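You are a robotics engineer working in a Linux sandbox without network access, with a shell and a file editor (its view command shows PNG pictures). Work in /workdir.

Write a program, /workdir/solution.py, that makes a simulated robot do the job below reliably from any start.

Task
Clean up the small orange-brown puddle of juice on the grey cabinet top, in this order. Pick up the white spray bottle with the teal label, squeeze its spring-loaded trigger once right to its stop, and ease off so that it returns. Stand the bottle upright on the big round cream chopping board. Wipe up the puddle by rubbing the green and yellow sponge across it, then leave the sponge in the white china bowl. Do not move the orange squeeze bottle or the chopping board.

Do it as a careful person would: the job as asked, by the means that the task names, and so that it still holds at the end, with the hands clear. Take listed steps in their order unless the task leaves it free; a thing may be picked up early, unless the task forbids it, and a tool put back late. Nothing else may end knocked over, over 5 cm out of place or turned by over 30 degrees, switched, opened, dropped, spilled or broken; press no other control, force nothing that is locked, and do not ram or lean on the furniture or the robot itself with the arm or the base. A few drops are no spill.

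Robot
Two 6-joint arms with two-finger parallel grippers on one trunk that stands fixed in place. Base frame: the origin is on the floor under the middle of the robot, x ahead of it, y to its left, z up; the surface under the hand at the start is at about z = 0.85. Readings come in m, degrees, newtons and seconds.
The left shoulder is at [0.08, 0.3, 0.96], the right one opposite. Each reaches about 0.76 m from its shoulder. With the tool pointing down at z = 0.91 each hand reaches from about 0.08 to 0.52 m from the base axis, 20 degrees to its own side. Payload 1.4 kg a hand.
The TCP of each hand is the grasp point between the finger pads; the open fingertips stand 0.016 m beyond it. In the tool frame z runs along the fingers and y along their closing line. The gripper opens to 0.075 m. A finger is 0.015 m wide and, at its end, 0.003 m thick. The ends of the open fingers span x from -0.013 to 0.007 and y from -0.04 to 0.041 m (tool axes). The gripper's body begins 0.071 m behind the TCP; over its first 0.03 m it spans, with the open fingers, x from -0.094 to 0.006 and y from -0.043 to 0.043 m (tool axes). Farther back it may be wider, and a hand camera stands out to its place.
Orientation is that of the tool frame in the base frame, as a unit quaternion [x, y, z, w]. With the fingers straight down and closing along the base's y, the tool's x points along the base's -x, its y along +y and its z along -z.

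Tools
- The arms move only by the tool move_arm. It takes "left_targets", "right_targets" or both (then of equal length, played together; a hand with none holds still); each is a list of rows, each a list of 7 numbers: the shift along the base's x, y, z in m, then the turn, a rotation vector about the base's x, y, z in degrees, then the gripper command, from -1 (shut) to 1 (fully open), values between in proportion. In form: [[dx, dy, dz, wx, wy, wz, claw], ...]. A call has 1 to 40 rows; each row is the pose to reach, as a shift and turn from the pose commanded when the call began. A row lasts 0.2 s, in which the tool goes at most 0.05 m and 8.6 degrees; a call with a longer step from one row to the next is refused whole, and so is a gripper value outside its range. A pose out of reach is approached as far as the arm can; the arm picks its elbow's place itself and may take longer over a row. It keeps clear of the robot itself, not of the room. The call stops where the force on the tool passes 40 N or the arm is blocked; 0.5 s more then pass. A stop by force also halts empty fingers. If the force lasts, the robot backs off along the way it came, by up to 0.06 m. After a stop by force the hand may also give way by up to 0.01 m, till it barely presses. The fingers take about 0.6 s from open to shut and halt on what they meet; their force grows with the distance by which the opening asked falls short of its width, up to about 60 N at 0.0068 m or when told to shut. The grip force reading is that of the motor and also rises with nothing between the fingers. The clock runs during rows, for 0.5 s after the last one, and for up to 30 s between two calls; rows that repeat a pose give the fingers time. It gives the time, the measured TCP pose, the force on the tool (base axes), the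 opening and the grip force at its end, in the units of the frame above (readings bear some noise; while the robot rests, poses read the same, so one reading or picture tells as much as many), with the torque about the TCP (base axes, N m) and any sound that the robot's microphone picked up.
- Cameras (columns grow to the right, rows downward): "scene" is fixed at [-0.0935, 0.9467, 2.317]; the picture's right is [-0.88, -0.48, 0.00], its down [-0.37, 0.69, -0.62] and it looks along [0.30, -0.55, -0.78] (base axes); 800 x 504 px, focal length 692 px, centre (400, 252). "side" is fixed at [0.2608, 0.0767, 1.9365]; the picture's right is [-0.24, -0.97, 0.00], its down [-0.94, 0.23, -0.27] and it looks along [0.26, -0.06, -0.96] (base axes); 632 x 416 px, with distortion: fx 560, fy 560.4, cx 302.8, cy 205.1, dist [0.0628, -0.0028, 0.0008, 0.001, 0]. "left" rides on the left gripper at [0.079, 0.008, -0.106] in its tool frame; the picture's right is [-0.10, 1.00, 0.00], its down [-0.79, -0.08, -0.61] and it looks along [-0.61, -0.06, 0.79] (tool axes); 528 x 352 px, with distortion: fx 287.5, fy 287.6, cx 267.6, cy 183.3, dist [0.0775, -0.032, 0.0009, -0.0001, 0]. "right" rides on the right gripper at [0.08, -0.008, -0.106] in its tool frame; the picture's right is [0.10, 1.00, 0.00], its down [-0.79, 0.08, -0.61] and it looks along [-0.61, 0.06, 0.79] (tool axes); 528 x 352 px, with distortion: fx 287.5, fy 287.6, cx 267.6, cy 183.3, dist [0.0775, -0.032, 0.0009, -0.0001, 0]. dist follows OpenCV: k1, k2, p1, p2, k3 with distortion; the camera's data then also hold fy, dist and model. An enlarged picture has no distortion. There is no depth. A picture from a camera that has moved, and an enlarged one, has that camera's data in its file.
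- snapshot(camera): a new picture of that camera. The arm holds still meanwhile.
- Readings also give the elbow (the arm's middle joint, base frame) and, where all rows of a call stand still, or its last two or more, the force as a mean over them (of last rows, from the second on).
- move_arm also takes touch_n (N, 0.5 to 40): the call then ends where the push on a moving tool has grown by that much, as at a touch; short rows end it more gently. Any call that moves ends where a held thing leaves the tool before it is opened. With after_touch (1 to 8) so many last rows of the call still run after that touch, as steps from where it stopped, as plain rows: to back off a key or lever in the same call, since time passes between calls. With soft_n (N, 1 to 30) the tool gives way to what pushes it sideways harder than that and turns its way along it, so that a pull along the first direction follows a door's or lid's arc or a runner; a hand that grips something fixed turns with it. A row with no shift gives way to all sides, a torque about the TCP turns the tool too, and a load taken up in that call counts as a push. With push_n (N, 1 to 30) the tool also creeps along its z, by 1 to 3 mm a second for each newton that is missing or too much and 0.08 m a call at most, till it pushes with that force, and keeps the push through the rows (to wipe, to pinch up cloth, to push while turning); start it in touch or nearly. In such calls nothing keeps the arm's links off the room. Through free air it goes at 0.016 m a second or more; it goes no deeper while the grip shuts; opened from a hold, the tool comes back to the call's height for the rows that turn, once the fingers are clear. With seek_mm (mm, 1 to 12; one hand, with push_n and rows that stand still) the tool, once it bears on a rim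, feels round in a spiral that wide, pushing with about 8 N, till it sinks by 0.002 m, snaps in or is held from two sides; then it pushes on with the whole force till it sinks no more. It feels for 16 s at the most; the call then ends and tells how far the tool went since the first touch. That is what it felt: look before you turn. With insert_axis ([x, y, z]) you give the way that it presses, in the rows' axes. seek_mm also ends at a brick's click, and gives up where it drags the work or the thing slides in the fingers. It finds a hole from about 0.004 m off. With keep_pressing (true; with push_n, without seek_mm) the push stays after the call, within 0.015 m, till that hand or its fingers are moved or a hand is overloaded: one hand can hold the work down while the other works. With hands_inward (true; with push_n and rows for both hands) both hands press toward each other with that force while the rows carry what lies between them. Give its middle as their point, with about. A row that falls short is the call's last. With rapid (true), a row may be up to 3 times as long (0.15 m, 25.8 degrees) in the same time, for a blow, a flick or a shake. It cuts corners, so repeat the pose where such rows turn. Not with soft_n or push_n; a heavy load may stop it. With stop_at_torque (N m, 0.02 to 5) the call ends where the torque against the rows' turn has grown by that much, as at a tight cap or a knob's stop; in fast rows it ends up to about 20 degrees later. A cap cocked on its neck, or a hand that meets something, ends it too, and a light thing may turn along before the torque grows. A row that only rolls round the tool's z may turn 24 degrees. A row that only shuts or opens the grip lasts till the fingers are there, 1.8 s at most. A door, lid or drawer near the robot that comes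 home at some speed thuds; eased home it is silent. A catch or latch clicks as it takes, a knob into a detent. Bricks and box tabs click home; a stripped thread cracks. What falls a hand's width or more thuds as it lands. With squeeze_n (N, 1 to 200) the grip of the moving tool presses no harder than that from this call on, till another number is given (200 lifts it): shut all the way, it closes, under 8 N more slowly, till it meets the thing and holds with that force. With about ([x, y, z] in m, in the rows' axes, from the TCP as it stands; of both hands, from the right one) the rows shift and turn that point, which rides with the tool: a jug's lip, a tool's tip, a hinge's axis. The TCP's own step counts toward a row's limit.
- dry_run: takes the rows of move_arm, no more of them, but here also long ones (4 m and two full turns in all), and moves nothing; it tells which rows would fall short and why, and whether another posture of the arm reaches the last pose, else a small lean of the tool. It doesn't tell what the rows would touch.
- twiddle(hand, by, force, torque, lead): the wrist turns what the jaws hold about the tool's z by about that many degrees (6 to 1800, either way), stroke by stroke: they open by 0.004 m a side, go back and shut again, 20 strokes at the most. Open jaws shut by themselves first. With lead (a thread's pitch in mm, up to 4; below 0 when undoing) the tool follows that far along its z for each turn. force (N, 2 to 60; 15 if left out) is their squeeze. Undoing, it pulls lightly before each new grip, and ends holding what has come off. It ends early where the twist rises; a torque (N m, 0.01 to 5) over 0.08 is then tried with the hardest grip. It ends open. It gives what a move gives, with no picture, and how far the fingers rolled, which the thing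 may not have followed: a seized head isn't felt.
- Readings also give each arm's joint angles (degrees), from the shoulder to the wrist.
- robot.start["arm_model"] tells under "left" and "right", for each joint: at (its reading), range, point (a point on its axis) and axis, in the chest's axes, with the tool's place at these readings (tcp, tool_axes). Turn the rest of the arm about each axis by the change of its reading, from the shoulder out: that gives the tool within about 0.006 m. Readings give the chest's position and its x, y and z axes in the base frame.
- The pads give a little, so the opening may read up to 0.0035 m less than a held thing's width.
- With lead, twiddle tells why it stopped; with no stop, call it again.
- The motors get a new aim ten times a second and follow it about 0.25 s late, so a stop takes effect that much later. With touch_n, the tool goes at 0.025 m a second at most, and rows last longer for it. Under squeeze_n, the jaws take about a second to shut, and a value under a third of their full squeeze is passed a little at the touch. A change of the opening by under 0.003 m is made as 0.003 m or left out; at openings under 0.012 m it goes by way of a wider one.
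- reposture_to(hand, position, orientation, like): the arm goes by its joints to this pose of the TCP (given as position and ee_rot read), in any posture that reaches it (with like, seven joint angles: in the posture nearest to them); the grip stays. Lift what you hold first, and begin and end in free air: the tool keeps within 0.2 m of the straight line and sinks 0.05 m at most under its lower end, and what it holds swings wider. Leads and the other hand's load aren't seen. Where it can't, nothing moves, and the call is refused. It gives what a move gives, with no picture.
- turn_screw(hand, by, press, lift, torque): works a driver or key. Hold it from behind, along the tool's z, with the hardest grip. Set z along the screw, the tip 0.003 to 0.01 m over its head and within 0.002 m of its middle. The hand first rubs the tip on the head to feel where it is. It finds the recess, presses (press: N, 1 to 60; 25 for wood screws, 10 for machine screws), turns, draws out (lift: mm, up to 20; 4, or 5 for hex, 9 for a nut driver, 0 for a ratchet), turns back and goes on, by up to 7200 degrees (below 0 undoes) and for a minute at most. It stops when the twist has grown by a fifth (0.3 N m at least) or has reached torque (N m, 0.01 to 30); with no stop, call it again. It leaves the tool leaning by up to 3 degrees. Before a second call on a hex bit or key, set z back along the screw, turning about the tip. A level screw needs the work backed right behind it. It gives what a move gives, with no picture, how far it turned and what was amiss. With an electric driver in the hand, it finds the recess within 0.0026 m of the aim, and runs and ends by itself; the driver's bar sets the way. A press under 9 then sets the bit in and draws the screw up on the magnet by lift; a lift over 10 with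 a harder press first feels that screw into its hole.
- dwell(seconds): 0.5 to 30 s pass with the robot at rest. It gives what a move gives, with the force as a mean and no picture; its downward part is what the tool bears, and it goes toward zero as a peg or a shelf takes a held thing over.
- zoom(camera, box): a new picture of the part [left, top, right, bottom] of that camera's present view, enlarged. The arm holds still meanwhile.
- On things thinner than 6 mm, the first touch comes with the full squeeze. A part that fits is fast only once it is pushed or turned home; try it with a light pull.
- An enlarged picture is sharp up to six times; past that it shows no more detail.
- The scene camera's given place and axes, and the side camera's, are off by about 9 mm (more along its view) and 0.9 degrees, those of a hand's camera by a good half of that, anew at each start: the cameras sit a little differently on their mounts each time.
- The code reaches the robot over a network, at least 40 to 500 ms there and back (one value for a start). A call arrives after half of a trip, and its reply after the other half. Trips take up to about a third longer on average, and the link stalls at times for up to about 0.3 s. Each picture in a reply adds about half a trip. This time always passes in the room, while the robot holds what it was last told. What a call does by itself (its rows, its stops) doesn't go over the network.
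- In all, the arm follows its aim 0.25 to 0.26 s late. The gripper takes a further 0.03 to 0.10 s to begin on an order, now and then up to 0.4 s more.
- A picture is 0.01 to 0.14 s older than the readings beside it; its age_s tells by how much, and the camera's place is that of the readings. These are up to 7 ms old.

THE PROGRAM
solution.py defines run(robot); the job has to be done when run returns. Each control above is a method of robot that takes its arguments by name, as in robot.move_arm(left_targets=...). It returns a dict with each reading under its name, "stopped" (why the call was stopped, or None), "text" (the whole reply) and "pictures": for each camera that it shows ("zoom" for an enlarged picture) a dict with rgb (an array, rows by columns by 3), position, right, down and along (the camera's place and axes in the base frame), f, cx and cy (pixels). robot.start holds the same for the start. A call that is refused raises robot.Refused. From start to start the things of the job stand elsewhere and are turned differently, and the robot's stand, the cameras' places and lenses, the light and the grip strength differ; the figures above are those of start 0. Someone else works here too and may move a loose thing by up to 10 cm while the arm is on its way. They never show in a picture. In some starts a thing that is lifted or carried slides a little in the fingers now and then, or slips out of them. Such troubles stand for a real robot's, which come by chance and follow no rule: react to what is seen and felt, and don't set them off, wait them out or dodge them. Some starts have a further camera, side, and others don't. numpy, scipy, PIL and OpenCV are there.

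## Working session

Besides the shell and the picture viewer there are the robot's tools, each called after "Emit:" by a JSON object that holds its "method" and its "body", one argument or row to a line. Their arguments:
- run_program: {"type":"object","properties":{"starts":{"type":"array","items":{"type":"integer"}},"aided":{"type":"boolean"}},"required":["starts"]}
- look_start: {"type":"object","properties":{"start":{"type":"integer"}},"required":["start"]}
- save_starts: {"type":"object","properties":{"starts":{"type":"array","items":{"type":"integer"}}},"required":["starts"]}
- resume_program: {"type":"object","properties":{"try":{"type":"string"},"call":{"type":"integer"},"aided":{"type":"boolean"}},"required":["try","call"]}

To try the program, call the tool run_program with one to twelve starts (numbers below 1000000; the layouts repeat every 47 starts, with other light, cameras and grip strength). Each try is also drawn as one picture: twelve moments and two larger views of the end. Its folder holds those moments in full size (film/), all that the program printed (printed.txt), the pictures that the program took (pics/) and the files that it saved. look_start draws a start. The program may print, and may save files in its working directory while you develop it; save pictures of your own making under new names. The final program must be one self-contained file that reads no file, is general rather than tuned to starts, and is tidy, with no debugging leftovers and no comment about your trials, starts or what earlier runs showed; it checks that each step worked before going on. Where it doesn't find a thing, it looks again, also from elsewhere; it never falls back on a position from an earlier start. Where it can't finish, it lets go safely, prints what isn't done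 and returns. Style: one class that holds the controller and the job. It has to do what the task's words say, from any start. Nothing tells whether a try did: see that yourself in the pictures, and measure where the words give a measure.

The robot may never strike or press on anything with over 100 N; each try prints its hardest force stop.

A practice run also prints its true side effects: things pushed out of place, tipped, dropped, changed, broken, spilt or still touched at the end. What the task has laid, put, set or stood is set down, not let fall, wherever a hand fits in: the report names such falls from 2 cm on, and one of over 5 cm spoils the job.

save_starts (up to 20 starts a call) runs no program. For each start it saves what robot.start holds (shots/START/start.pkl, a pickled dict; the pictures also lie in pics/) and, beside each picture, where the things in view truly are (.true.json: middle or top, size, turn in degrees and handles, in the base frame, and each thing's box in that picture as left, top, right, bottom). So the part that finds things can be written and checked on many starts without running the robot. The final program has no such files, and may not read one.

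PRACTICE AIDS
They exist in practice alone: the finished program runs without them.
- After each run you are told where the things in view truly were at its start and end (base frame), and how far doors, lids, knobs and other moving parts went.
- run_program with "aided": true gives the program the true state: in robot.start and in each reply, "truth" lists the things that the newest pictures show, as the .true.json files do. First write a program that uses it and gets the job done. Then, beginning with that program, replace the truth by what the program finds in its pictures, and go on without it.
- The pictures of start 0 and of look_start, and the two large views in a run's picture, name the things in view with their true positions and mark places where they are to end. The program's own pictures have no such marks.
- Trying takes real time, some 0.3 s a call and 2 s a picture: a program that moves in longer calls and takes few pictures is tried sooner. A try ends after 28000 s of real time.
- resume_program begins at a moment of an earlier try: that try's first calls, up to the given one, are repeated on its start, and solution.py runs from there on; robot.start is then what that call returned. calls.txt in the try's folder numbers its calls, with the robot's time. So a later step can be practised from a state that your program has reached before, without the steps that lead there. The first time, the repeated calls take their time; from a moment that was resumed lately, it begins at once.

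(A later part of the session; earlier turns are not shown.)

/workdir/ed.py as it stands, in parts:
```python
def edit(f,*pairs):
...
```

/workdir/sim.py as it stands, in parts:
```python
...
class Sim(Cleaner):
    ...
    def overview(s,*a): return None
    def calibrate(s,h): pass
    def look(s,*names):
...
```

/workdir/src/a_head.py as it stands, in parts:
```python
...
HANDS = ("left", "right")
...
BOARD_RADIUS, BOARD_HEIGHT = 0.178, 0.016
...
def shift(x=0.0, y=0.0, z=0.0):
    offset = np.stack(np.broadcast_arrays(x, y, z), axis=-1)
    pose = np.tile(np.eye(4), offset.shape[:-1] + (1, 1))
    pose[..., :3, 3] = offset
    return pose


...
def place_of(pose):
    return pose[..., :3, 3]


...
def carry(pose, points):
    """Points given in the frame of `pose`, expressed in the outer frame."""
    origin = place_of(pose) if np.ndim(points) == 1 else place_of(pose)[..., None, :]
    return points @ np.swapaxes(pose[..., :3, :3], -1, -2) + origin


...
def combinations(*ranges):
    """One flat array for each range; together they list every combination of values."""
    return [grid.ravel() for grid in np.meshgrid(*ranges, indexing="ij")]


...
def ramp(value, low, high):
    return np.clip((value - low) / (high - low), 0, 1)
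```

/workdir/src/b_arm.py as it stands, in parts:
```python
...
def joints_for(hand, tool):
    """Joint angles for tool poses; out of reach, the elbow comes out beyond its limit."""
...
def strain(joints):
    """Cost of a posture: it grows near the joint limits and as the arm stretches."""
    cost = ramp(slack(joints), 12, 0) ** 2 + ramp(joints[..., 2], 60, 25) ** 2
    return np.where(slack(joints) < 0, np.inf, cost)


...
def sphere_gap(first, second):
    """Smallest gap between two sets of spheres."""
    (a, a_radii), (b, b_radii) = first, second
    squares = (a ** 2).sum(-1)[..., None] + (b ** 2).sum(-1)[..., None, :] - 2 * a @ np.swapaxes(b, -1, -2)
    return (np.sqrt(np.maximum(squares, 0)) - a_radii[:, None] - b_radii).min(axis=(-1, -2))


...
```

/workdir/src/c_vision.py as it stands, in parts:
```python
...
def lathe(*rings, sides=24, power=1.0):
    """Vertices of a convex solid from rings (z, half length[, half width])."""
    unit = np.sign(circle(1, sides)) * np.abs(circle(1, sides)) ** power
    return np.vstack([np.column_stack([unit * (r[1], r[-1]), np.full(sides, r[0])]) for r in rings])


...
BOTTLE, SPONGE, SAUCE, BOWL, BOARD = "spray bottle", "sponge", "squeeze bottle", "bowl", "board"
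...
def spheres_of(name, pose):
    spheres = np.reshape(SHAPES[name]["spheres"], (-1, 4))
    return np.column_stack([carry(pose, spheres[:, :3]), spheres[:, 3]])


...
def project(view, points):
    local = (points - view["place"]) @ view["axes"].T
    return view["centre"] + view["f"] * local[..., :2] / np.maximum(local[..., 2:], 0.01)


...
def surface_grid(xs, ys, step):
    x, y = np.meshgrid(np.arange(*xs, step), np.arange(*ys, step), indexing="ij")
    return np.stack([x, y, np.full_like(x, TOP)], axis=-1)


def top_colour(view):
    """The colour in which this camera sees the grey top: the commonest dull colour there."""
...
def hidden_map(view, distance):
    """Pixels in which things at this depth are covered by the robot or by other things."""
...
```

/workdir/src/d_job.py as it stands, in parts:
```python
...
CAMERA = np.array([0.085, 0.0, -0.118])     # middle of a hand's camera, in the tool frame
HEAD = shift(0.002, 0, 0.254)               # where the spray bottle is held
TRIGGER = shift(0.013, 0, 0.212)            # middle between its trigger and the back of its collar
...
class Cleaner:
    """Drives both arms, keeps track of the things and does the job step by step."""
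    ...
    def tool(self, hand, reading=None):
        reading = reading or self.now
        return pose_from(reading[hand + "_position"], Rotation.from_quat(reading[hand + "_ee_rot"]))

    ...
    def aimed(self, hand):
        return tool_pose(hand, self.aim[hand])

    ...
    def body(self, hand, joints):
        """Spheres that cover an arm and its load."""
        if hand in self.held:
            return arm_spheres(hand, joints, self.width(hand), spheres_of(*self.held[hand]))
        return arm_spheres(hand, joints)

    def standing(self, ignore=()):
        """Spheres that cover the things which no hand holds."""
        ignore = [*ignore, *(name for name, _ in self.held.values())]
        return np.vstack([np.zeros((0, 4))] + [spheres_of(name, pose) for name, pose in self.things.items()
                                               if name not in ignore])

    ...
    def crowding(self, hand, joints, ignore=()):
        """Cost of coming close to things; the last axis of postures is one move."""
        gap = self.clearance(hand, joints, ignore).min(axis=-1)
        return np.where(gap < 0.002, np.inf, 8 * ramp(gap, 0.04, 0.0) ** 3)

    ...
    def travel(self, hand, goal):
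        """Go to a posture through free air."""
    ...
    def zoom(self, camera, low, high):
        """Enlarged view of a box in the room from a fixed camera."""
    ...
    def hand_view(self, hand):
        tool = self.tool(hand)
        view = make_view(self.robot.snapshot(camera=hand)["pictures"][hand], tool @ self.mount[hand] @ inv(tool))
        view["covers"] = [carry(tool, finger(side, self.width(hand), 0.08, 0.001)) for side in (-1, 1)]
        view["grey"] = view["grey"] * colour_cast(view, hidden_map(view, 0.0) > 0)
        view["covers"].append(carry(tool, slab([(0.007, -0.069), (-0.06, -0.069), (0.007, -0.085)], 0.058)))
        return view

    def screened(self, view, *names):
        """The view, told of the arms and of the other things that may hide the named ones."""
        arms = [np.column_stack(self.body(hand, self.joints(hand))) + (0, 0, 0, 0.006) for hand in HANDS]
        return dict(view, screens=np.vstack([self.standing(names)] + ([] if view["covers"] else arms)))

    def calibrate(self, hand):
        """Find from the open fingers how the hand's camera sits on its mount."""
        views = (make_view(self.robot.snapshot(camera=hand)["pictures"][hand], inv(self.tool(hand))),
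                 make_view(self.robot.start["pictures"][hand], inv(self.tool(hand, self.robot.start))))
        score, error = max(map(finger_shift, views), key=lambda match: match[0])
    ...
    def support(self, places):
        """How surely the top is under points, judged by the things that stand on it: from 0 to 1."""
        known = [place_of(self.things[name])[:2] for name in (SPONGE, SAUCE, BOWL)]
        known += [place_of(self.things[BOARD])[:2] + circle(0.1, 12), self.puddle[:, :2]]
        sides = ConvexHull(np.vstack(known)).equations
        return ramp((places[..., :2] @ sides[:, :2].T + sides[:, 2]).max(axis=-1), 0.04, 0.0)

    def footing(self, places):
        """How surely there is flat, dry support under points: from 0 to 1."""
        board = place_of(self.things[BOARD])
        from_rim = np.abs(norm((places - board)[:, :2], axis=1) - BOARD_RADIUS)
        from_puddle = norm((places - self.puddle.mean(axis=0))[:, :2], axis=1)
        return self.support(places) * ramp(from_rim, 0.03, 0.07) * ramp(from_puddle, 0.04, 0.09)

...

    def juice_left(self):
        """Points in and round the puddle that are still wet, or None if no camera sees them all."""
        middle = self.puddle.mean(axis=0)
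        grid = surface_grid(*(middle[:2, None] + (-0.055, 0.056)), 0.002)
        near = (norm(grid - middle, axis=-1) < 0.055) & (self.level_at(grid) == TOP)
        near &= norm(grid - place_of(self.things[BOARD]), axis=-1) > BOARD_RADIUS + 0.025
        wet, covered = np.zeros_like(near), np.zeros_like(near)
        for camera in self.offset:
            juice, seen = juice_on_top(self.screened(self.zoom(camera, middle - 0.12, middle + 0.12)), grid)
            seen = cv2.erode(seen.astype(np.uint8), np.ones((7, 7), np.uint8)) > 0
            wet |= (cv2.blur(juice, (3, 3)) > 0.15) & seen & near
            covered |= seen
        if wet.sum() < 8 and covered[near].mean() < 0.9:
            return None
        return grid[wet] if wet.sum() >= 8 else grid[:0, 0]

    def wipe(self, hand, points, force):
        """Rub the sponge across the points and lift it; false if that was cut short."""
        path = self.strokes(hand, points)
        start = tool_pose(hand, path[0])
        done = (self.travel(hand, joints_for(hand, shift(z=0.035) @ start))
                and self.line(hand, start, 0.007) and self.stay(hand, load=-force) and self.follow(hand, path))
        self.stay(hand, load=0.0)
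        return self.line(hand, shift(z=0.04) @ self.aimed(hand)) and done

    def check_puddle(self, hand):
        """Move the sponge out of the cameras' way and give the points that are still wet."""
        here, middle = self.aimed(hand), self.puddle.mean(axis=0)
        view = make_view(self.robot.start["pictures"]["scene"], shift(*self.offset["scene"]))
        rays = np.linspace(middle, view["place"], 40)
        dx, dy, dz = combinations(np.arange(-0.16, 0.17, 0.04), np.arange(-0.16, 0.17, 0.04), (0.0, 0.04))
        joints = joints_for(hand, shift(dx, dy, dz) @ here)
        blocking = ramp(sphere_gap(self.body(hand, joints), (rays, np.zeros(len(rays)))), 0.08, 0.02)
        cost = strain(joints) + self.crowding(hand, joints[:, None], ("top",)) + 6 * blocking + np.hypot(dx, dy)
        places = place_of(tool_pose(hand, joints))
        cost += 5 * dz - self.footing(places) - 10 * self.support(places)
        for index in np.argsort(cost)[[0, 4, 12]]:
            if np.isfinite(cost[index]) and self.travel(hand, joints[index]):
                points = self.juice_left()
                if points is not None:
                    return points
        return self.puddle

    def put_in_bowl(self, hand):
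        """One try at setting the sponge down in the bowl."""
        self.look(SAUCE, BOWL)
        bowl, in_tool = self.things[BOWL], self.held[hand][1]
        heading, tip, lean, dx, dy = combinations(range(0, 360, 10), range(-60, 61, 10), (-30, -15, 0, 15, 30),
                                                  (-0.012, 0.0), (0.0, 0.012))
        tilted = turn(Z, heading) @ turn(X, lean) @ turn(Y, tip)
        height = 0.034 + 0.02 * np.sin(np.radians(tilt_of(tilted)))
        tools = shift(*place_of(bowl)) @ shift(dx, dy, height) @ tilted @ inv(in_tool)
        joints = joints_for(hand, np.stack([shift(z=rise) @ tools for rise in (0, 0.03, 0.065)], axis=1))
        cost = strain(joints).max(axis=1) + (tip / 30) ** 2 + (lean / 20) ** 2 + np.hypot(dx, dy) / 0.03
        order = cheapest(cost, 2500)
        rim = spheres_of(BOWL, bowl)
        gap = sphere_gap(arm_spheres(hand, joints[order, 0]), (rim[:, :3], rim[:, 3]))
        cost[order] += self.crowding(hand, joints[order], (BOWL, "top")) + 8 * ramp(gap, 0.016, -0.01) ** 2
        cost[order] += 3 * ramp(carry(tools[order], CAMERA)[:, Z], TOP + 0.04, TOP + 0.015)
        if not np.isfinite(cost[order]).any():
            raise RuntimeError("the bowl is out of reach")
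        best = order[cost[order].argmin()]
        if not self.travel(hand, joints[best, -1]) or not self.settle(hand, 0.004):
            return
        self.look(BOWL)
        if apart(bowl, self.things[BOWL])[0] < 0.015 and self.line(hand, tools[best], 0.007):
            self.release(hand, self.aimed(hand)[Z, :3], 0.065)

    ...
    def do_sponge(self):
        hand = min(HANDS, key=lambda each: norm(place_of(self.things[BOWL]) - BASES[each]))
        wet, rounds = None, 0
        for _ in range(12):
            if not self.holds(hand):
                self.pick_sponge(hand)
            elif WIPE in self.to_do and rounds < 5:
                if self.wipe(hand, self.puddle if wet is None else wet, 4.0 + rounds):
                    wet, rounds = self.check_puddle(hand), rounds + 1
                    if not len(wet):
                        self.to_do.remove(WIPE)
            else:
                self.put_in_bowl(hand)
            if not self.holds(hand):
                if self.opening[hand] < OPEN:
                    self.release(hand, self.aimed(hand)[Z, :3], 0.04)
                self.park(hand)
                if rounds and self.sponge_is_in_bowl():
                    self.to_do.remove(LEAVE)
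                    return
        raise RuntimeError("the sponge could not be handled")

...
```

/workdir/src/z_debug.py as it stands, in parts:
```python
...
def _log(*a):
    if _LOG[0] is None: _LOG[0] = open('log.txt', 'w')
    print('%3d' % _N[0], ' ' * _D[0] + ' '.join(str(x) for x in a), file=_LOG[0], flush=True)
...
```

View /workdir/v/a.png

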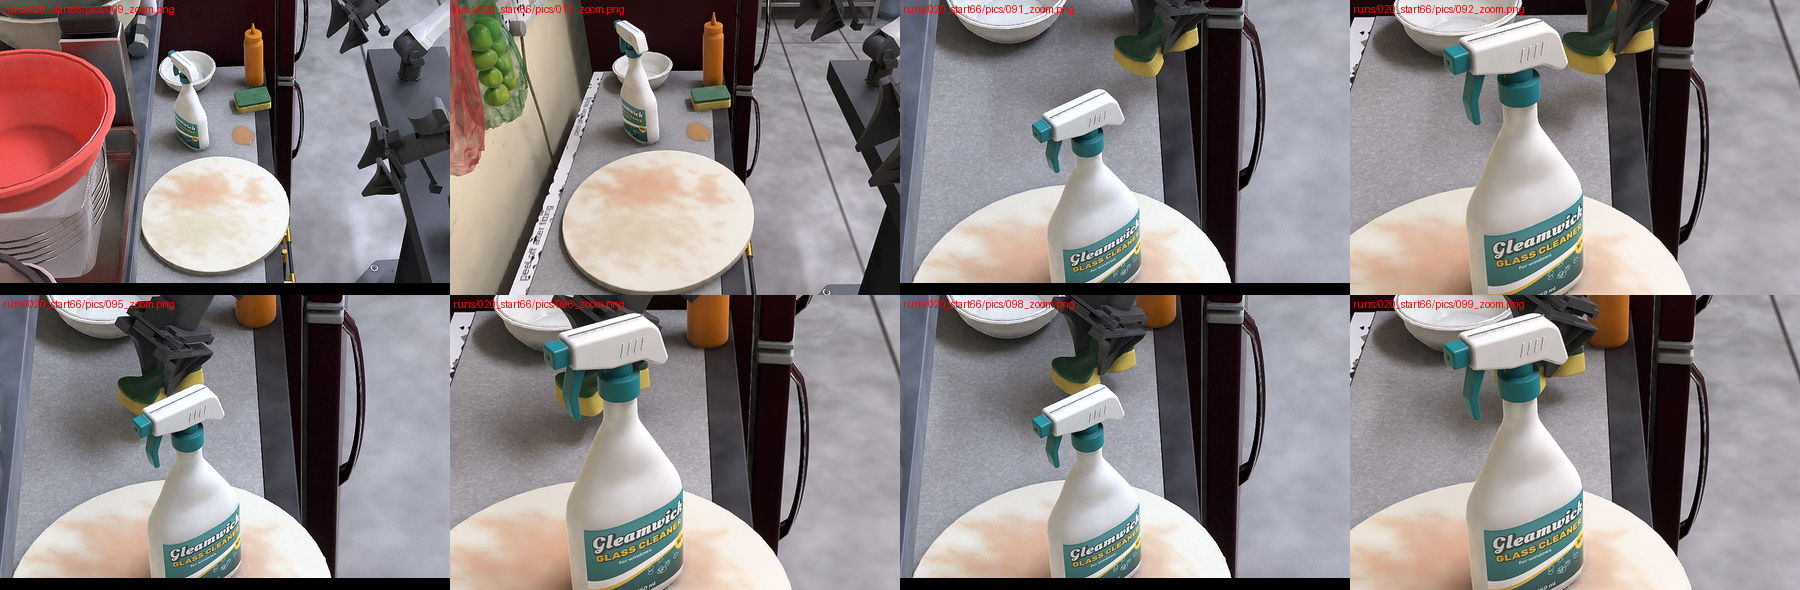

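```bash
cd /workdir && sed -n 1,192p src/c_vision.py
```

```text
# ---------------------------------------------------------------- shapes of the things

def circle(radius, count):
    angle = np.linspace(0, 2 * np.pi, count, endpoint=False)
    return radius * np.column_stack([np.cos(angle), np.sin(angle)])


def lathe(*rings, sides=24, power=1.0):
    """Vertices of a convex solid from rings (z, half length[, half width])."""
    unit = np.sign(circle(1, sides)) * np.abs(circle(1, sides)) ** power
    return np.vstack([np.column_stack([unit * (r[1], r[-1]), np.full(sides, r[0])]) for r in rings])


def slab(profile, half_width):
    """Vertices of a convex solid from its outline (x, z)."""
    return np.array([(x, y, z) for x, z in profile for y in (-half_width, half_width)])


def pad(half_length, half_width, half_height, corner):
    """Vertices of a box with rounded upright edges."""
    post = lathe((-half_height, corner), (half_height, corner), sides=12)
    return np.vstack([post + (a * (half_length - corner), b * (half_width - corner), 0)
                      for a, b in product((-1, 1), repeat=2)])


def finger(side, opening, length, margin=0.0):
    """Vertices of the end of one wedge-shaped finger in the tool frame."""
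    return np.array([(x, side * (opening / 2 + y), 0.016 + margin - back) for back in (0.0, length)
                     for x in (0.006 + margin, -0.006 - back - margin)
                     for y in (-margin, 0.003 + 0.24 * back + margin)])


# Each shape lists convex parts with their colours, the colour whose outline is fitted, the point
# by which it is placed in a picture, the size of a pixel and the headings for a search, the poses
# in which it rests on a surface and spheres (x, y, z, radius) that cover it.
BOTTLE, SPONGE, SAUCE, BOWL, BOARD = "spray bottle", "sponge", "squeeze bottle", "bowl", "board"
SHAPES = {
    BOARD: dict(
        colour="cream", anchor=np.array([0, 0, BOARD_HEIGHT]), grain=0.005, headings=[0], rests=[shift()],
        spheres=[],
        parts=[("cream", lathe((0.010, BOARD_RADIUS), (BOARD_HEIGHT, BOARD_RADIUS), sides=48))]),
    BOTTLE: dict(
        colour="teal", anchor=np.array([0, 0, 0.22]), grain=0.002, headings=range(0, 360, 15), rests=[shift()],
        spheres=[(x, 0, z, 0.031) for x in (-0.023, 0.023) for z in (0.03, 0.07, 0.11)]
        + [(0, 0, 0.155, 0.028), (0, 0, 0.2, 0.018), (0.04, 0, 0.218, 0.012)]
        + [(x, 0, 0.254, 0.016) for x in (-0.022, 0.0, 0.022, 0.043)],
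        parts=[("", lathe((0.0, 0.052, 0.029), (0.112, 0.052, 0.029), power=0.7)),
               ("white", lathe((0.112, 0.052, 0.029), (0.135, 0.044, 0.025), (0.185, 0.014, 0.0135))),
               ("white", lathe((0.185, 0.013), (0.212, 0.013))),
               ("teal", lathe((0.212, 0.016), (0.229, 0.016))),
               ("teal", lathe((0.229, 0.0105), (0.241, 0.0105))),
               ("white", slab([(-0.018, 0.240), (0.011, 0.241), (0.011, 0.268), (-0.020, 0.267)], 0.012)),
               ("white", slab([(0.011, 0.241), (0.044, 0.251), (0.044, 0.268), (0.011, 0.268)], 0.012)),
               ("white", slab([(-0.018, 0.240), (-0.020, 0.267), (-0.029, 0.262), (-0.038, 0.235),
                               (-0.034, 0.231)], 0.012)),
               ("teal", slab([(0.045, 0.252), (0.058, 0.252), (0.058, 0.266), (0.045, 0.266)], 0.008)),
               ("teal", slab([(0.031, 0.247), (0.039, 0.250), (0.0445, 0.224), (0.037, 0.224)], 0.0065)),
               ("teal", slab([(0.037, 0.224), (0.0445, 0.224), (0.042, 0.204), (0.037, 0.204)], 0.0065))]),
    SAUCE: dict(
        colour="orange", anchor=np.array([0, 0, 0.09]), grain=0.003, headings=[0], rests=[shift()],
        spheres=[(0, 0, z, 0.029) for z in np.linspace(0.028, 0.153, 6)] + [(0, 0, 0.2, 0.012)],
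        parts=[("orange", lathe((0.003, 0.026), (0.150, 0.026), (0.176, 0.022))),
               ("orange", lathe((0.176, 0.008), (0.211, 0.003)))]),
    SPONGE: dict(
        colour="sponge", anchor=np.zeros(3), grain=0.003, headings=range(0, 180, 15), rests=[shift(z=0.016)],
        spheres=[(x, y, 0, 0.018) for x in (-0.031, 0, 0.031) for y in (-0.015, 0.015)],
        parts=[("sponge", pad(0.046, 0.031, 0.015, 0.007))]),
    BOWL: dict(
        colour="pale", anchor=np.array([0, 0, BOWL_HEIGHT]), grain=0.004, headings=[0], rests=[shift()],
        spheres=[(x, y, 0.044, 0.013) for x, y in circle(0.07, 20)]
        + [(x, y, 0.012, 0.018) for x, y in circle(0.04, 6)],
        parts=[("pale", lathe((0.051, BOWL_RADIUS), (BOWL_HEIGHT, BOWL_RADIUS), sides=32))]),
}

# Two edges of an open finger, as its camera sees them: (x, y, z) in the tool frame.
FINGER_EDGES = [
    [(-0.0048, 0.0375, 0.0144), (-0.0162, 0.0375, 0.0024), (-0.0235, 0.0375, -0.0076), (-0.0313, 0.0375, -0.0196)],
    [(0.006, 0.0395, 0.0144), (0.006, 0.0434, -0.0076), (0.006, 0.0475, -0.0196), (0.006, 0.0545, -0.0356)]]


def levelled(shape, pose, level):
    """The nearest pose in which a thing rests on a surface at this height."""
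    rest = max(shape["rests"], key=lambda candidate: candidate[2, :3] @ pose[2, :3])
    offset, anchor = carry(rest, shape["anchor"]), carry(pose, shape["anchor"])
    return shift(*anchor[:2], level) @ turn(Z, heading_of(pose @ inv(rest))) @ shift(*-offset[:2]) @ rest


def spheres_of(name, pose):
    spheres = np.reshape(SHAPES[name]["spheres"], (-1, 4))
    return np.column_stack([carry(pose, spheres[:, :3]), spheres[:, 3]])


# ---------------------------------------------------------------- pictures

def make_view(picture, correction):
    """A picture without lens distortion, with its pinhole camera moved by the pose `correction`."""
    rgb, f = np.ascontiguousarray(picture["rgb"]), float(picture["f"])
    centre = np.array([picture["cx"], picture["cy"]]) - 0.5
    if picture.get("dist") is not None:
        lens = np.array([[f, 0, centre[0]], [0, picture.get("fy", f), centre[1]], [0, 0, 1]])
        square = np.array([[f, 0, centre[0]], [0, f, centre[1]], [0, 0, 1]])
        maps = cv2.initUndistortRectifyMap(lens, np.asarray(picture["dist"], float), None, square,
                                           rgb.shape[1::-1], cv2.CV_32FC1)
        rgb = cv2.remap(rgb, *maps, cv2.INTER_LINEAR, borderMode=cv2.BORDER_REPLICATE)
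    axes = np.array([picture["right"], picture["down"], picture["along"]], float) @ correction[:3, :3].T
    return dict(rgb=rgb, f=f, centre=centre, place=carry(correction, np.array(picture["position"], float)),
                axes=axes, grey=np.full(3, 140.0), screens=np.zeros((0, 4)), covers=[], maps={})


def depth(view, points):
    return (points - view["place"]) @ view["axes"][2]


def project(view, points):
    local = (points - view["place"]) @ view["axes"].T
    return view["centre"] + view["f"] * local[..., :2] / np.maximum(local[..., 2:], 0.01)


def sight(view, pixels):
    """Directions through pixels, scaled to unit depth."""
    return (pixels - view["centre"]) / view["f"] @ view["axes"][:2] + view["axes"][2]


def on_level(view, pixels, height):
    rays = sight(view, pixels)
    return view["place"] + rays * (height - view["place"][2]) / np.minimum(rays[..., 2:], -1e-3)


def in_picture(view, pixels, border=0):
    return np.all((pixels >= border) & (pixels <= np.array(view["rgb"].shape[1::-1]) - 1 - border), axis=-1)


def sample(image, pixels, order=1):
    return map_coordinates(image, [pixels[..., 1], pixels[..., 0]], order=order, mode="nearest")


def surface_grid(xs, ys, step):
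    x, y = np.meshgrid(np.arange(*xs, step), np.arange(*ys, step), indexing="ij")
    return np.stack([x, y, np.full_like(x, TOP)], axis=-1)


def top_colour(view):
    """The colour in which this camera sees the grey top: the commonest dull colour there."""
    pixels = project(view, surface_grid((0.53, 0.72), (-0.30, -0.03), 0.003)).reshape(-1, 2)
    pixels = pixels[in_picture(view, pixels)].astype(int)
    colours = cv2.blur(view["rgb"], (3, 3))[pixels[:, 1], pixels[:, 0]].astype(float)
    colours = colours[(np.ptp(colours, axis=1) < 0.3 * colours.max(axis=1)) & (colours.mean(axis=1) > 70)]
    if len(colours) < 1000:
        return view["grey"]
    level = np.log(colours.mean(axis=1))
    near = np.abs(level - np.percentile(level, np.arange(15, 56, 3))[:, None]) < 0.07
    return colours[near[near.sum(axis=1).argmax()]].mean(axis=0)


def colour_cast(view, neutral):
    """The tint that the picture gives to pixels of colourless things."""
    colours = view["rgb"][neutral] + 1.0
    colours = colours[colours.mean(axis=1) >= np.median(colours.mean(axis=1))]
    return np.median(colours / colours.mean(axis=1, keepdims=True), axis=0)


def colour_map(view, colour):
    """How well each pixel matches a named colour, from 0 to 1."""
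    if colour not in view["maps"]:
        balanced = cv2.GaussianBlur((view["rgb"] / view["grey"]).astype(np.float32), (0, 0), 0.7)
        hue, saturation, value = cv2.split(cv2.cvtColor(balanced, cv2.COLOR_RGB2HSV))
        vivid = saturation * value / (value + 0.06)
        warmth = (balanced[..., 0] - balanced[..., 2]) / (value + 0.06)

        def hues(a, b, c, d):
            return ramp(hue, a, b) * ramp(hue, d, c)

        view["maps"][colour] = {
            "teal": lambda: hues(150, 163, 200, 212) * ramp(vivid, 0.1, 0.34),
            "white": lambda: ramp(value, 0.55, 0.9) * ramp(vivid, 0.3, 0.18),
            "sponge": lambda: np.maximum(hues(34, 40, 100, 110) * ramp(vivid, 0.2, 0.45),
                                         hues(70, 90, 158, 170) * ramp(vivid, 0.1, 0.32)),
            "orange": lambda: hues(8, 14, 36, 42) * ramp(vivid, 0.5, 0.7),
            "juice": lambda: hues(8, 16, 38, 44) * ramp(vivid, 0.06, 0.36) * ramp(value, 0.4, 0.6),
            "grey": lambda: ramp(value, 0.4, 0.6) * ramp(value, 1.5, 1.25) * ramp(vivid, 0.16, 0.08),
            "pale": lambda: ramp(value, 0.75, 1.45) * ramp(vivid, 0.3, 0.15),
            "cream": lambda: ramp(value, 0.85, 1.45) * ramp(warmth, -0.02, 0.08),
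        }[colour]().astype(np.float32)
    return view["maps"][colour]


def fill_hull(image, pixels, value):
    corners = np.round(np.clip(pixels, -4000, 4000) * 8).astype(np.int32)
    cv2.fillConvexPoly(image, cv2.convexHull(corners), int(value), shift=3)


def hidden_map(view, distance):
```

```bash
cd /workdir && cat src/z_debug.py; cat ed.py; cat build.py; cat src/a_head.py
```

```text
# ======================= DEBUG APPENDIX (not in the final program)
import time as _t, json as _json, pickle as _pk, traceback as _tb, os as _os
np.set_printoptions(suppress=True, linewidth=250, precision=3)
_LOG = [None]; _C = [None]; _T = {}; _D = [0]; _N = [0]
def _log(*a):
    if _LOG[0] is None: _LOG[0] = open('log.txt', 'w')
    print('%3d' % _N[0], ' ' * _D[0] + ' '.join(str(x) for x in a), file=_LOG[0], flush=True)
def _f(x):
    if isinstance(x, np.ndarray):
        if x.shape == (4, 4):
            if abs(x[2, 2]) > .9 and x[2, 2] > 0: e = rotation_of(x).as_euler('ZYX', degrees=True); k = 'o'
            else: e = (rotation_of(x).as_euler('ZXY', degrees=True) - (0, 0, 90))[[0, 2, 1]]; k = 't'
            return '<%.4f %.4f %.4f %s %.0f %.0f %.0f>' % (*x[:3, 3], k, *e)
        return str(np.round(x, 3 if np.abs(x).max(initial=0) < 5 else 0)).replace('. ', ' ') if x.size <= 6 else 'arr%s' % (x.shape,)
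    if isinstance(x, (tuple, list)): return '(' + ','.join(_f(y) for y in x[:5]) + ')'
    if isinstance(x, dict): return 'view' if 'rgb' in x else '{' + ','.join(k + ':' + _f(v) for k, v in x.items()) + '}'
    if isinstance(x, float): return '%.4g' % x
    return str(x)
_NM = {BOTTLE: 'spray bottle', SPONGE: 'sponge', SAUCE: 'chilli squeeze bottle', BOWL: 'china bowl', BOARD: 'chopping board'}
def _true(n):
    t = _T.get(_NM[n])
    if not t: return ''
    s = 'TRUE %s yaw %s tilt %s' % (t['centre'], t.get('yaw'), t.get('tilt'))
    if 'corners' in t:
        k = np.array(t['corners'])[:, :2]; e = max([k[1] - k[0], k[2] - k[1]], key=norm); s = 'TRUE %s yaw %.0f top %s' % (t['centre'], np.degrees(np.arctan2(e[1], e[0])) % 180, t.get('top_z'))
    if n == BOTTLE and 'spray bottle trigger' in _T: s += ' trig %s' % _T['spray bottle trigger']['now']
    return s
def _wrap(name, enter=True):
    fn = getattr(Cleaner, name)
    def w(self, *a, **k):
        if enter: _log('>', name, *map(_f, a))
        _D[0] += 1; t0 = _t.process_time()
        try: r = fn(self, *a, **k)
        finally: _D[0] -= 1
        dt = _t.process_time() - t0
        tr = [_true(x) for x in a if isinstance(x, str) and x in _NM] if name in ('spot', 'sight_of') else []
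        _log('<', name, *([] if enter else [_f(x) for x in a if isinstance(x, str)]), '=', _f(r), *tr, '%.0fs' % dt if dt > 3 else '')
        return r
    setattr(Cleaner, name, w)
for _n in 'prepare pick_bottle squeeze_trigger stand_on_board pick_sponge wipe check_puddle put_in_bowl let_go realign travel close_in release step_clear stand_up'.split():
    if hasattr(Cleaner, _n): _wrap(_n)
for _n in 'spot sight_of head_grasps sponge_grasps calibrate take_hold juice_left sponge_is_in_bowl bottle_is_on_board locate_puddle trigger_angle'.split():
    if hasattr(Cleaner, _n): _wrap(_n, False)
_route = Cleaner.route
def _r(self, hand, goal):
    t0 = _t.process_time(); c = _route(self, hand, goal)
    if c is None: _log('route NONE', self.clearance(hand, np.array([self.aim[hand], goal])))
    else:
        g = self.clearance(hand, np.vstack([np.linspace(a, b, 20) for a, b in zip(c, c[1:])])); _log('route gaps %.3f %.3f %.3f' % (g[0], g.min(), g[-1]), '%.1fs' % (_t.process_time() - t0))
    return c
Cleaner.route = _r
_fs = finger_shift
def finger_shift(views):
    r = _fs(views); _log('fingers %.2f' % r[0], r[1] * 1000); return r
_track = track
def track(view, shape, pose, reach):
    r = _track(view, shape, pose, reach); im = view['rgb'].copy()
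    for p, col in ((pose, (255, 255, 0)), (r[1], (255, 0, 255))):
        if p is not None:
            for u in project(view, carry(p, outline(view, shape, p)[0])): im[int(round(u[1])), int(round(u[0]))] = col
    im[cv2.Canny(hidden_map(view, 9) * 255, 50, 100) > 0] = (0, 255, 0)
    _log('track %.2f' % r[0])
    cv2.imwrite('fit_%03d.png' % _N[0], im[..., ::-1])
    _pk.dump((dict(view, maps={}), shape['colour'], pose, reach), open('fit_%03d.pkl' % _N[0], 'wb'))
    return r
class _Spy:
    def __init__(s, r):
        s.r = r; s.start = r.start; s.Refused = r.Refused
        if NOSIDE: s.start = dict(r.start, pictures={k: v for k, v in r.start['pictures'].items() if k != 'side'})
        for t in r.start.get('truth', []): _T[t['name']] = t
    def __getattr__(s, n):
        def w(**k):
            o = getattr(s.r, n)(**k); _N[0] += 1
            for t in o.get('truth', []): _T[t['name']] = t
            for h, (nm, it) in _C[0].held.items():
                for t in o.get('truth', []) if n != 'move_arm' else []:
                    if t['name'] == _NM[nm]: _log('INTOOL', nm, np.round(1000 * carry(inv(_C[0].tool(h) @ it), np.array(t['centre']))), 'z', t['centre'][2], 'tilt', t.get('tilt'))
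            if n == 'move_arm':
                h = 'left' if 'left_targets' in k else 'right'; c = _C[0]; old = c.now; c.now = o
                ex = [l for l in o['text'].split('\n') if not l.startswith(('left_', 'right_', 'chest', 'time_s')) and ('allow a turn' not in l or 'reach' in l)]
                _log('.', o['time_s'], h[0], len(k[h + '_targets']), _f(c.tool(h)), 'e', np.round((place_of(c.tool(h)) - place_of(c.aimed(h))) * 1000).astype(int), 'dq', np.round(c.joints(h) - c.aim[h], 1), 'F%.0f' % norm(o[h + '_ft_force']), 'lag%.0f' % (1000 * norm(place_of(c.command[h]) + k[h + '_targets'][-1][:3] - place_of(c.tool(h)))), 'w', o[h + '_grip_width'], o[h + '_gripper_force'], ex or '')
                c.now = old
            return o
        return w
_print = print
def print(*a, **k):
    if a[0] == 'Stopping:': _log(_tb.format_exc())
    _print(*a, **k)
def run(robot):
    c = _C[0] = Cleaner(_Spy(robot))
    try: c.work()
    except Exception: _log(_tb.format_exc()); print(_tb.format_exc()[-600:])
    _log('END', c.to_do, 'mount', _f(c.mount), 'offset', _f(c.offset), 'cpu %.0f' % _t.process_time())
def edit(f,*pairs):
    s=open(f'src/{f}.py').read()
    for a,b in zip(pairs[::2],pairs[1::2]):
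        if isinstance(a,tuple):
            i=s.index(a[0]); j=s.index(a[1],i+1); s=s[:i]+b+s[j:]
        else:
            assert s.count(a)==1,(s.count(a),a); s=s.replace(a,b)
    open(f'src/{f}.py','w').write(s)
import sys
s=''.join(open(f'src/{n}.py').read() for n in ('a_head','b_arm','c_vision','d_job'))
if 'final' not in sys.argv:
    s+='\nNOSIDE=%s\n'%('noside' in sys.argv)+open('src/z_debug.py').read()
    for a in sys.argv[1:]:
        if a.endswith('.py'): s+=open(a).read()
open('solution.py','w').write(s); compile(s,'solution.py','exec'); print(len(s.split('\n')),'lines')
"""Squeeze a spray bottle, stand it on a board, wipe up a puddle and put the sponge in a bowl.

Lengths are in metres, angles in degrees and forces in newtons. A pose is a 4 x 4 matrix; most
helpers also take stacks of them. The fixed cameras give the layout, and every grasp is then
guided by the camera on that hand.
"""
import re
from itertools import product

import cv2
import numpy as np
from numpy.linalg import inv, norm
from scipy.ndimage import map_coordinates
from scipy.spatial import ConvexHull
from scipy.spatial.transform import Rotation

X, Y, Z = range(3)
HANDS = ("left", "right")
OTHER = {"left": "right", "right": "left"}
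TOP = 0.85                                  # height of the cabinet top
AREA = ((0.37, 0.90), (-0.50, 0.50))        # the part of it in front of the robot
OPEN = 0.075                                # widest opening of a gripper
BOARD_RADIUS, BOARD_HEIGHT = 0.178, 0.016
BOWL_RADIUS, BOWL_HEIGHT = 0.079, 0.056


# ---------------------------------------------------------------- poses

def shift(x=0.0, y=0.0, z=0.0):
    offset = np.stack(np.broadcast_arrays(x, y, z), axis=-1)
    pose = np.tile(np.eye(4), offset.shape[:-1] + (1, 1))
    pose[..., :3, 3] = offset
    return pose


def turn(axis, degrees):
    angle, a, b = np.radians(degrees), (axis + 1) % 3, (axis + 2) % 3
    pose = np.tile(np.eye(4), np.shape(angle) + (1, 1))
    pose[..., a, a] = pose[..., b, b] = np.cos(angle)
    pose[..., b, a], pose[..., a, b] = np.sin(angle), -np.sin(angle)
    return pose


def pose_from(position, rotation):
    pose = shift(*np.transpose(position))
    pose[..., :3, :3] = rotation.as_matrix()
    return pose


def pointing(heading, pitch, lean=0.0):
    """Tool orientation that faces `heading`, dips by `pitch` and leans sideways by `lean`."""
    return turn(Z, heading) @ turn(X, lean) @ turn(Y, 90.0 + pitch)


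def place_of(pose):
    return pose[..., :3, 3]


def rotation_of(pose):
    return Rotation.from_matrix(pose[..., :3, :3])


def heading_of(pose):
    return np.degrees(np.arctan2(pose[..., 1, 0], pose[..., 0, 0]))


def tilt_of(pose):
    return np.degrees(np.arccos(np.clip(pose[..., 2, 2], -1, 1)))


def carry(pose, points):
    """Points given in the frame of `pose`, expressed in the outer frame."""
    origin = place_of(pose) if np.ndim(points) == 1 else place_of(pose)[..., None, :]
    return points @ np.swapaxes(pose[..., :3, :3], -1, -2) + origin


def apart(a, b):
    """Distance and angle between poses."""
    cosine = ((a[..., :3, :3] * b[..., :3, :3]).sum(axis=(-1, -2)) - 1) / 2
    return norm(place_of(a) - place_of(b), axis=-1), np.degrees(np.arccos(np.clip(cosine, -1, 1)))


def between(a, b, step, angle_step):
    """Poses on the straight way from a to b, without a."""
    distance, angle = apart(a, b)
    count = int(max(1, np.ceil(distance / step), np.ceil(angle / angle_step)))
    share = np.arange(1, count + 1)[:, None] / count
    swing = (rotation_of(b) * rotation_of(a).inv()).as_rotvec()
    return pose_from(place_of(a) + share * (place_of(b) - place_of(a)),
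                     Rotation.from_rotvec(share * swing) * rotation_of(a))


def combinations(*ranges):
    """One flat array for each range; together they list every combination of values."""
    return [grid.ravel() for grid in np.meshgrid(*ranges, indexing="ij")]


def cheapest(cost, count=None):
    """Indices of the lowest finite costs, in rising order."""
    return np.argsort(cost)[:np.isfinite(cost).sum()][:count]


def ramp(value, low, high):
    return np.clip((value - low) / (high - low), 0, 1)
```

```bash
cd /workdir && cp -r src old/src_020 && python - <<'E'
from ed import edit
edit('d_job',
('    def screened(self','    def calibrate'),
'''    def screened(self, view, *names):
        """The view, told of the arms and of the other things that may hide the named ones."""
        arms = [np.column_stack(self.body(hand, self.joints(hand))) for hand in HANDS]
        loads = [spheres_of(name, self.tool(hand) @ in_tool) for hand, (name, in_tool) in self.held.items()
                 if name not in names]
        moving = [spheres + (0, 0, 0, 0.006) for spheres in (loads if view["covers"] else arms)]
        return dict(view, screens=np.vstack([self.standing(names)] + moving))

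''',
('    def juice_left(self','    def wipe(self'), '',
('    def check_puddle(self','    def put_in_bowl'),
'''    def puddle_views(self, hand):
        """Views of the wiped place, with the sponge out of the scene camera's way and then of the hand camera's."""
        middle = self.puddle.mean(axis=0)
        dx, dy, dz = combinations(np.arange(-0.16, 0.17, 0.04), np.arange(-0.16, 0.17, 0.04), (0.0, 0.04))
        tools = shift(dx, dy, dz) @ self.aimed(hand)
        joints = joints_for(hand, tools)
        cost = strain(joints) + self.crowding(hand, joints[:, None], ("top",)) + np.hypot(dx, dy) + 5 * dz
        cost -= self.footing(place_of(tools)) + 10 * self.support(place_of(tools))
        rays = np.linspace(middle, self.robot.start["pictures"]["scene"]["position"], 40)
        blocking = ramp(sphere_gap(self.body(hand, joints), (rays, np.zeros(len(rays)))), 0.08, 0.02)
        bearing = carry(inv(tools), middle) - CAMERA
        bearing /= norm(bearing, axis=1, keepdims=True)
        for penalty in [6 * blocking] + [20 * norm(bearing - free, axis=1) for free in PAST_THE_LOAD]:
            best = (cost + penalty).argmin()
            if np.isfinite(cost[best]) and self.travel(hand, joints[best]):
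                for camera in self.offset:
                    yield self.zoom(camera, middle - 0.12, middle + 0.12)
                view = self.hand_view(hand)
                yield dict(view, grey=top_colour(view))

    def juice_left(self, hand):
        """Points in and round the puddle that are still wet; the whole puddle if its place cannot be seen."""
        middle = self.puddle.mean(axis=0)
        grid = surface_grid(*(middle[:2, None] + (-0.055, 0.056)), 0.002)
        near = norm(grid - middle, axis=-1) < 0.055
        near &= norm(grid - place_of(self.things[BOARD]), axis=-1) > BOARD_RADIUS + 0.025
        wet, unseen = np.zeros_like(near), near.copy()
        for view in self.puddle_views(hand):
            juice, seen = juice_on_top(self.screened(view), grid)
            seen = unseen & (cv2.erode(seen.astype(np.uint8), np.ones((7, 7), np.uint8)) > 0)
            wet |= seen & (cv2.blur(juice, (3, 3)) > 0.15)
            unseen &= ~seen
            if unseen.sum() < 0.05 * near.sum():
                return grid[wet & (wet.sum() >= 8)]
        return self.puddle

''',
'wet, rounds = self.check_puddle(hand), rounds + 1','wet, rounds = self.juice_left(hand), rounds + 1',
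'HEAD = shift(0.002', 'PAST_THE_LOAD = [(-0.54, y, 0.69) for y in (-0.48, 0.48)]   # ways in which it looks past a held thing\nHEAD = shift(0.002')
edit('z_debug',"pick_sponge wipe check_puddle","pick_sponge wipe",
"class _Spy:", '''_jt = juice_on_top
def juice_on_top(view, grid):
    j, s = _jt(view, grid)
    if grid.shape[0] < 70:
        im = view['rgb'].copy(); im[cv2.Canny(hidden_map(view, 9) * 255, 50, 100) > 0] = (0, 255, 0)
        m = grid.mean(axis=(0, 1)); near = norm(grid - m, axis=-1) < .055
        cv2.polylines(im, [project(view, lathe((0, .055)) + m).astype(np.int32)], True, (255, 0, 255))
        for u in project(view, grid[(cv2.blur(j, (3, 3)) > .15) & near & s]): im[int(u[1]), int(u[0])] = (255, 0, 0)
        cv2.imwrite('wet_%03d.png' % _N[0], im[..., ::-1]); _log('wetview seen %.2f max %.2f' % (s[near].mean(), cv2.blur(j, (3, 3))[near].max()), view['grey'])
    return j, s
class _Spy:''')
E
cat > src/y_blind.py <<'E'

# fixed cameras see nothing of the wiped place
_pv = Cleaner.puddle_views
def _pv2(self, hand):
    for v in _pv(self, hand):
        if v['covers']: yield v
Cleaner.puddle_views = _pv2
_wp = Cleaner.wipe
def _wp2(self, hand, pts, force):
    if force == 4.0: return True
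    return _wp(self, hand, pts, force)
Cleaner.wipe = _wp2
E
grep -n "juice_left\|check_puddle" sim.py; python build.py src/y_blind.py; awk 'length>120' src/[abcd]_*.py
```

```text
54:    def juice_left(s): return s.P[~s.wiped] if (~s.wiped).sum()>3 else s.P[:0]
1643 lines
```

Emit:
{"method": "run_program", "body": {
  "starts": [66,61,54,5],
  "aided": true
}}

```text
start 66: the program ran to its end; ended at 345 s after 162 calls; force stops 0; side effects: none; picture: runs/021_start66/film.png
truly, at the start (base frame, m): spray bottle middle [0.697, -0.077, 0.985], turned 129.0 degrees; spray bottle trigger middle [0.72, -0.105, 1.075], turned to -0.0 degrees (shut 0.0, open 20.0); chopping board middle [0.635, 0.185, 0.858], turned -90.0 degrees; sponge middle [0.529, -0.207, 0.867]; china bowl middle [0.713, -0.32, 0.878], turned 90.0 degrees; chilli squeeze bottle middle [0.52, -0.304, 0.956], turned -86.0 degrees; cabinet drawer middle [0.599, 0.233, 0.688], slid to 0.0 (shut 0.0, open 0.26); sink scraper middle [0.678, 0.496, 0.859], turned -88.0 degrees; freezer door middle [0.387, -0.665, 1.005], turned to 0.0 degrees (shut 0.0, open 110.0)
truly, at the end (base frame, m): spray bottle middle [0.609, 0.164, 1.001], turned -146.0 degrees; spray bottle trigger middle [0.639, 0.185, 1.092], turned to -0.0 degrees (shut 0.0, open 20.0); chopping board middle [0.635, 0.185, 0.858], turned -90.0 degrees; sponge middle [0.715, -0.318, 0.876]; china bowl middle [0.712, -0.32, 0.878], turned 91.0 degrees; chilli squeeze bottle middle [0.52, -0.304, 0.956], turned -86.0 degrees; spice jar middle [0.513, -0.478, 1.28], turned -118.0 degrees; spice jar middle [0.565, -0.446, 1.278], turned -115.0 degrees; spice jar lid middle [0.513, -0.478, 1.327],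 turned -118.0 degrees; spice jar middle [0.492, -0.54, 1.278], turned -132.0 degrees; spice jar lid middle [0.565, -0.446, 1.323], turned -115.0 degrees
truly, parts that move: spray bottle trigger turns from 0 (shut) to 20 (open) degrees: -0 at the start, -0 to 20 on the way, -0 at the end; cabinet drawer slides from 0 (shut) to 260 (open) mm: 0 at the start, 0 to 0 on the way, 0 at the end; freezer door turns from 0 (shut) to 110 (open) degrees: 0 at the start, 0 to 0 on the way, 0 at the end; tall cabinet door turns from 0 (shut) to 88 (open) degrees: 0 at the start, 0 to 0 on the way, 0 at the end
Not done: wipe up the puddle.

start 61: the program ran to its end; ended at 335 s after 180 calls; force stops 0; side effects: none; picture: runs/021_start61/film.png
truly, at the start (base frame, m): spray bottle middle [0.695, -0.046, 0.985], turned -168.0 degrees; spray bottle trigger middle [0.731, -0.038, 1.075], turned to -0.0 degrees (shut 0.0, open 20.0); chopping board middle [0.636, 0.255, 0.858], turned -78.0 degrees; sponge middle [0.532, -0.175, 0.867]; china bowl middle [0.738, -0.22, 0.878], turned 108.0 degrees; chilli squeeze bottle middle [0.532, -0.257, 0.956], turned 174.0 degrees; cabinet drawer middle [0.599, 0.283, 0.688], slid to 0.0 (shut 0.0, open 0.26); sink scraper middle [0.678, 0.546, 0.859], turned -88.0 degrees; freezer door middle [0.387, -0.615, 1.005], turned to 0.0 degrees (shut 0.0, open 110.0); tall cabinet door middle [0.494, -0.121, 0.466], turned to 0.0 degrees (shut 0.0, open 88.0)
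truly, at the end (base frame, m): spray bottle middle [0.588, 0.202, 1.001], turned -139.0 degrees; spray bottle trigger middle [0.616, 0.226, 1.092], turned to -0.0 degrees (shut 0.0, open 20.0); chopping board middle [0.636, 0.255, 0.858], turned -78.0 degrees; sponge middle [0.732, -0.221, 0.878]; china bowl middle [0.731, -0.214, 0.878], turned 99.0 degrees; chilli squeeze bottle middle [0.532, -0.257, 0.956], turned 174.0 degrees; spice jar middle [0.513, -0.428, 1.28], turned -118.0 degrees; spice jar middle [0.565, -0.396, 1.278], turned -115.0 degrees; freezer door middle [0.387, -0.615, 1.005], turned to 0.0 degrees (shut 0.0, open 110.0); spice jar middle [0.492, -0.49, 1.278], turned -132.0 degrees; spice jar lid middle [0.513, -0.428, 1.327], turned -118.0 degrees; spice jar lid middle [0.565, -0.396, 1.323], turned -115.0 degrees; spice jar lid middle [0.492, -0.49, 1.323], turned -132.0 degrees; spice jar middle [0.62, -0.433, 1.284], turned -110.0 degrees
truly, parts that move: spray bottle trigger turns from 0 (shut) to 20 (open) degrees: -0 at the start, -0 to 20 on the way, -0 at the end; cabinet drawer slides from 0 (shut) to 260 (open) mm: 0 at the start, 0 to 0 on the way, 0 at the end; freezer door turns from 0 (shut) to 110 (open) degrees: 0 at the start, 0 to 0 on the way, 0 at the end; tall cabinet door turns from 0 (shut) to 88 (open) degrees: 0 at the start, 0 to 0 on the way, 0 at the end
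Not done: wipe up the puddle.

start 54: the program ran to its end; ended at 304 s after 177 calls; force stops 0; side effects: none; picture: runs/021_start54/film.png
truly, at the start (base frame, m): spray bottle middle [0.697, -0.142, 0.985], turned -1.0 degrees; spray bottle trigger middle [0.66, -0.141, 1.075], turned to -0.0 degrees (shut 0.0, open 20.0); chopping board middle [0.686, 0.157, 0.858], turned 109.0 degrees; sponge middle [0.542, -0.277, 0.867]; china bowl middle [0.713, -0.328, 0.878], turned -68.0 degrees; chilli squeeze bottle middle [0.568, -0.395, 0.955], turned 19.0 degrees; cabinet drawer middle [0.599, 0.183, 0.688], slid to 0.0 (shut 0.0, open 0.26); sink scraper middle [0.678, 0.446, 0.859], turned -88.0 degrees; freezer door middle [0.387, -0.715, 1.005], turned to 0.0 degrees (shut 0.0, open 110.0); tall cabinet door middle [0.494, -0.221, 0.466], turned to 0.0 degrees (shut 0.0, open 88.0)
truly, at the end (base frame, m): spray bottle middle [0.625, 0.107, 1.001], turned 33.0 degrees; spray bottle trigger middle [0.594, 0.087, 1.092], turned to -0.0 degrees (shut 0.0, open 20.0); chopping board middle [0.686, 0.157, 0.858], turned 109.0 degrees; sponge middle [0.718, -0.33, 0.877]; china bowl middle [0.713, -0.328, 0.878], turned -68.0 degrees; chilli squeeze bottle middle [0.568, -0.395, 0.955], turned 19.0 degrees; spice jar middle [0.513, -0.528, 1.28], turned -118.0 degrees; spice jar middle [0.565, -0.496, 1.278], turned -115.0 degrees
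truly, parts that move: spray bottle trigger turns from 0 (shut) to 20 (open) degrees: -0 at the start, -0 to 20 on the way, -0 at the end; cabinet drawer slides from 0 (shut) to 260 (open) mm: 0 at the start, 0 to 0 on the way, 0 at the end; freezer door turns from 0 (shut) to 110 (open) degrees: 0 at the start, 0 to 0 on the way, 0 at the end; tall cabinet door turns from 0 (shut) to 88 (open) degrees: 0 at the start, 0 to 0 on the way, 0 at the end
Not done: wipe up the puddle.

start 5: the program ran to its end; ended at 311 s after 193 calls; force stops 0; side effects: none; picture: runs/021_start5/film.png
truly, at the start (base frame, m): spray bottle middle [0.686, -0.057, 0.985], turned -153.0 degrees; spray bottle trigger middle [0.719, -0.041, 1.075], turned to -0.0 degrees (shut 0.0, open 20.0); chopping board middle [0.669, 0.189, 0.858], turned 88.0 degrees; sponge middle [0.552, -0.219, 0.866]; china bowl middle [0.748, -0.325, 0.878], turned 91.0 degrees; chilli squeeze bottle middle [0.521, -0.358, 0.956], turned 79.0 degrees; cabinet drawer middle [0.599, 0.233, 0.688], slid to 0.0 (shut 0.0, open 0.26); sink scraper middle [0.678, 0.496, 0.859], turned -88.0 degrees; freezer door middle [0.387, -0.665, 1.005], turned to 0.0 degrees (shut 0.0, open 110.0)
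truly, at the end (base frame, m): spray bottle middle [0.608, 0.143, 1.001], turned -140.0 degrees; spray bottle trigger middle [0.636, 0.167, 1.092], turned to -0.0 degrees (shut 0.0, open 20.0); chopping board middle [0.669, 0.189, 0.858], turned 89.0 degrees; sponge middle [0.744, -0.326, 0.877]; china bowl middle [0.748, -0.322, 0.878], turned 83.0 degrees; chilli squeeze bottle middle [0.521, -0.358, 0.956], turned 79.0 degrees; spice jar middle [0.513, -0.478, 1.28], turned -118.0 degrees; spice jar middle [0.565, -0.446, 1.278], turned -115.0 degrees; spice jar lid middle [0.513, -0.478, 1.327], turned -118.0 degrees; spice jar middle [0.492, -0.54, 1.278], turned -132.0 degrees; spice jar lid middle [0.565, -0.446, 1.323], turned -115.0 degrees
truly, parts that move: spray bottle trigger turns from 0 (shut) to 20 (open) degrees: -0 at the start, -0 to 20 on the way, -0 at the end; cabinet drawer slides from 0 (shut) to 260 (open) mm: 0 at the start, 0 to 0 on the way, 0 at the end; freezer door turns from 0 (shut) to 110 (open) degrees: 0 at the start, 0 to 0 on the way, 0 at the end; tall cabinet door turns from 0 (shut) to 88 (open) degrees: 0 at the start, 0 to 0 on the way, 0 at the end
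The spray bottle slipped out of the right hand.
Not done: wipe up the puddle.
```

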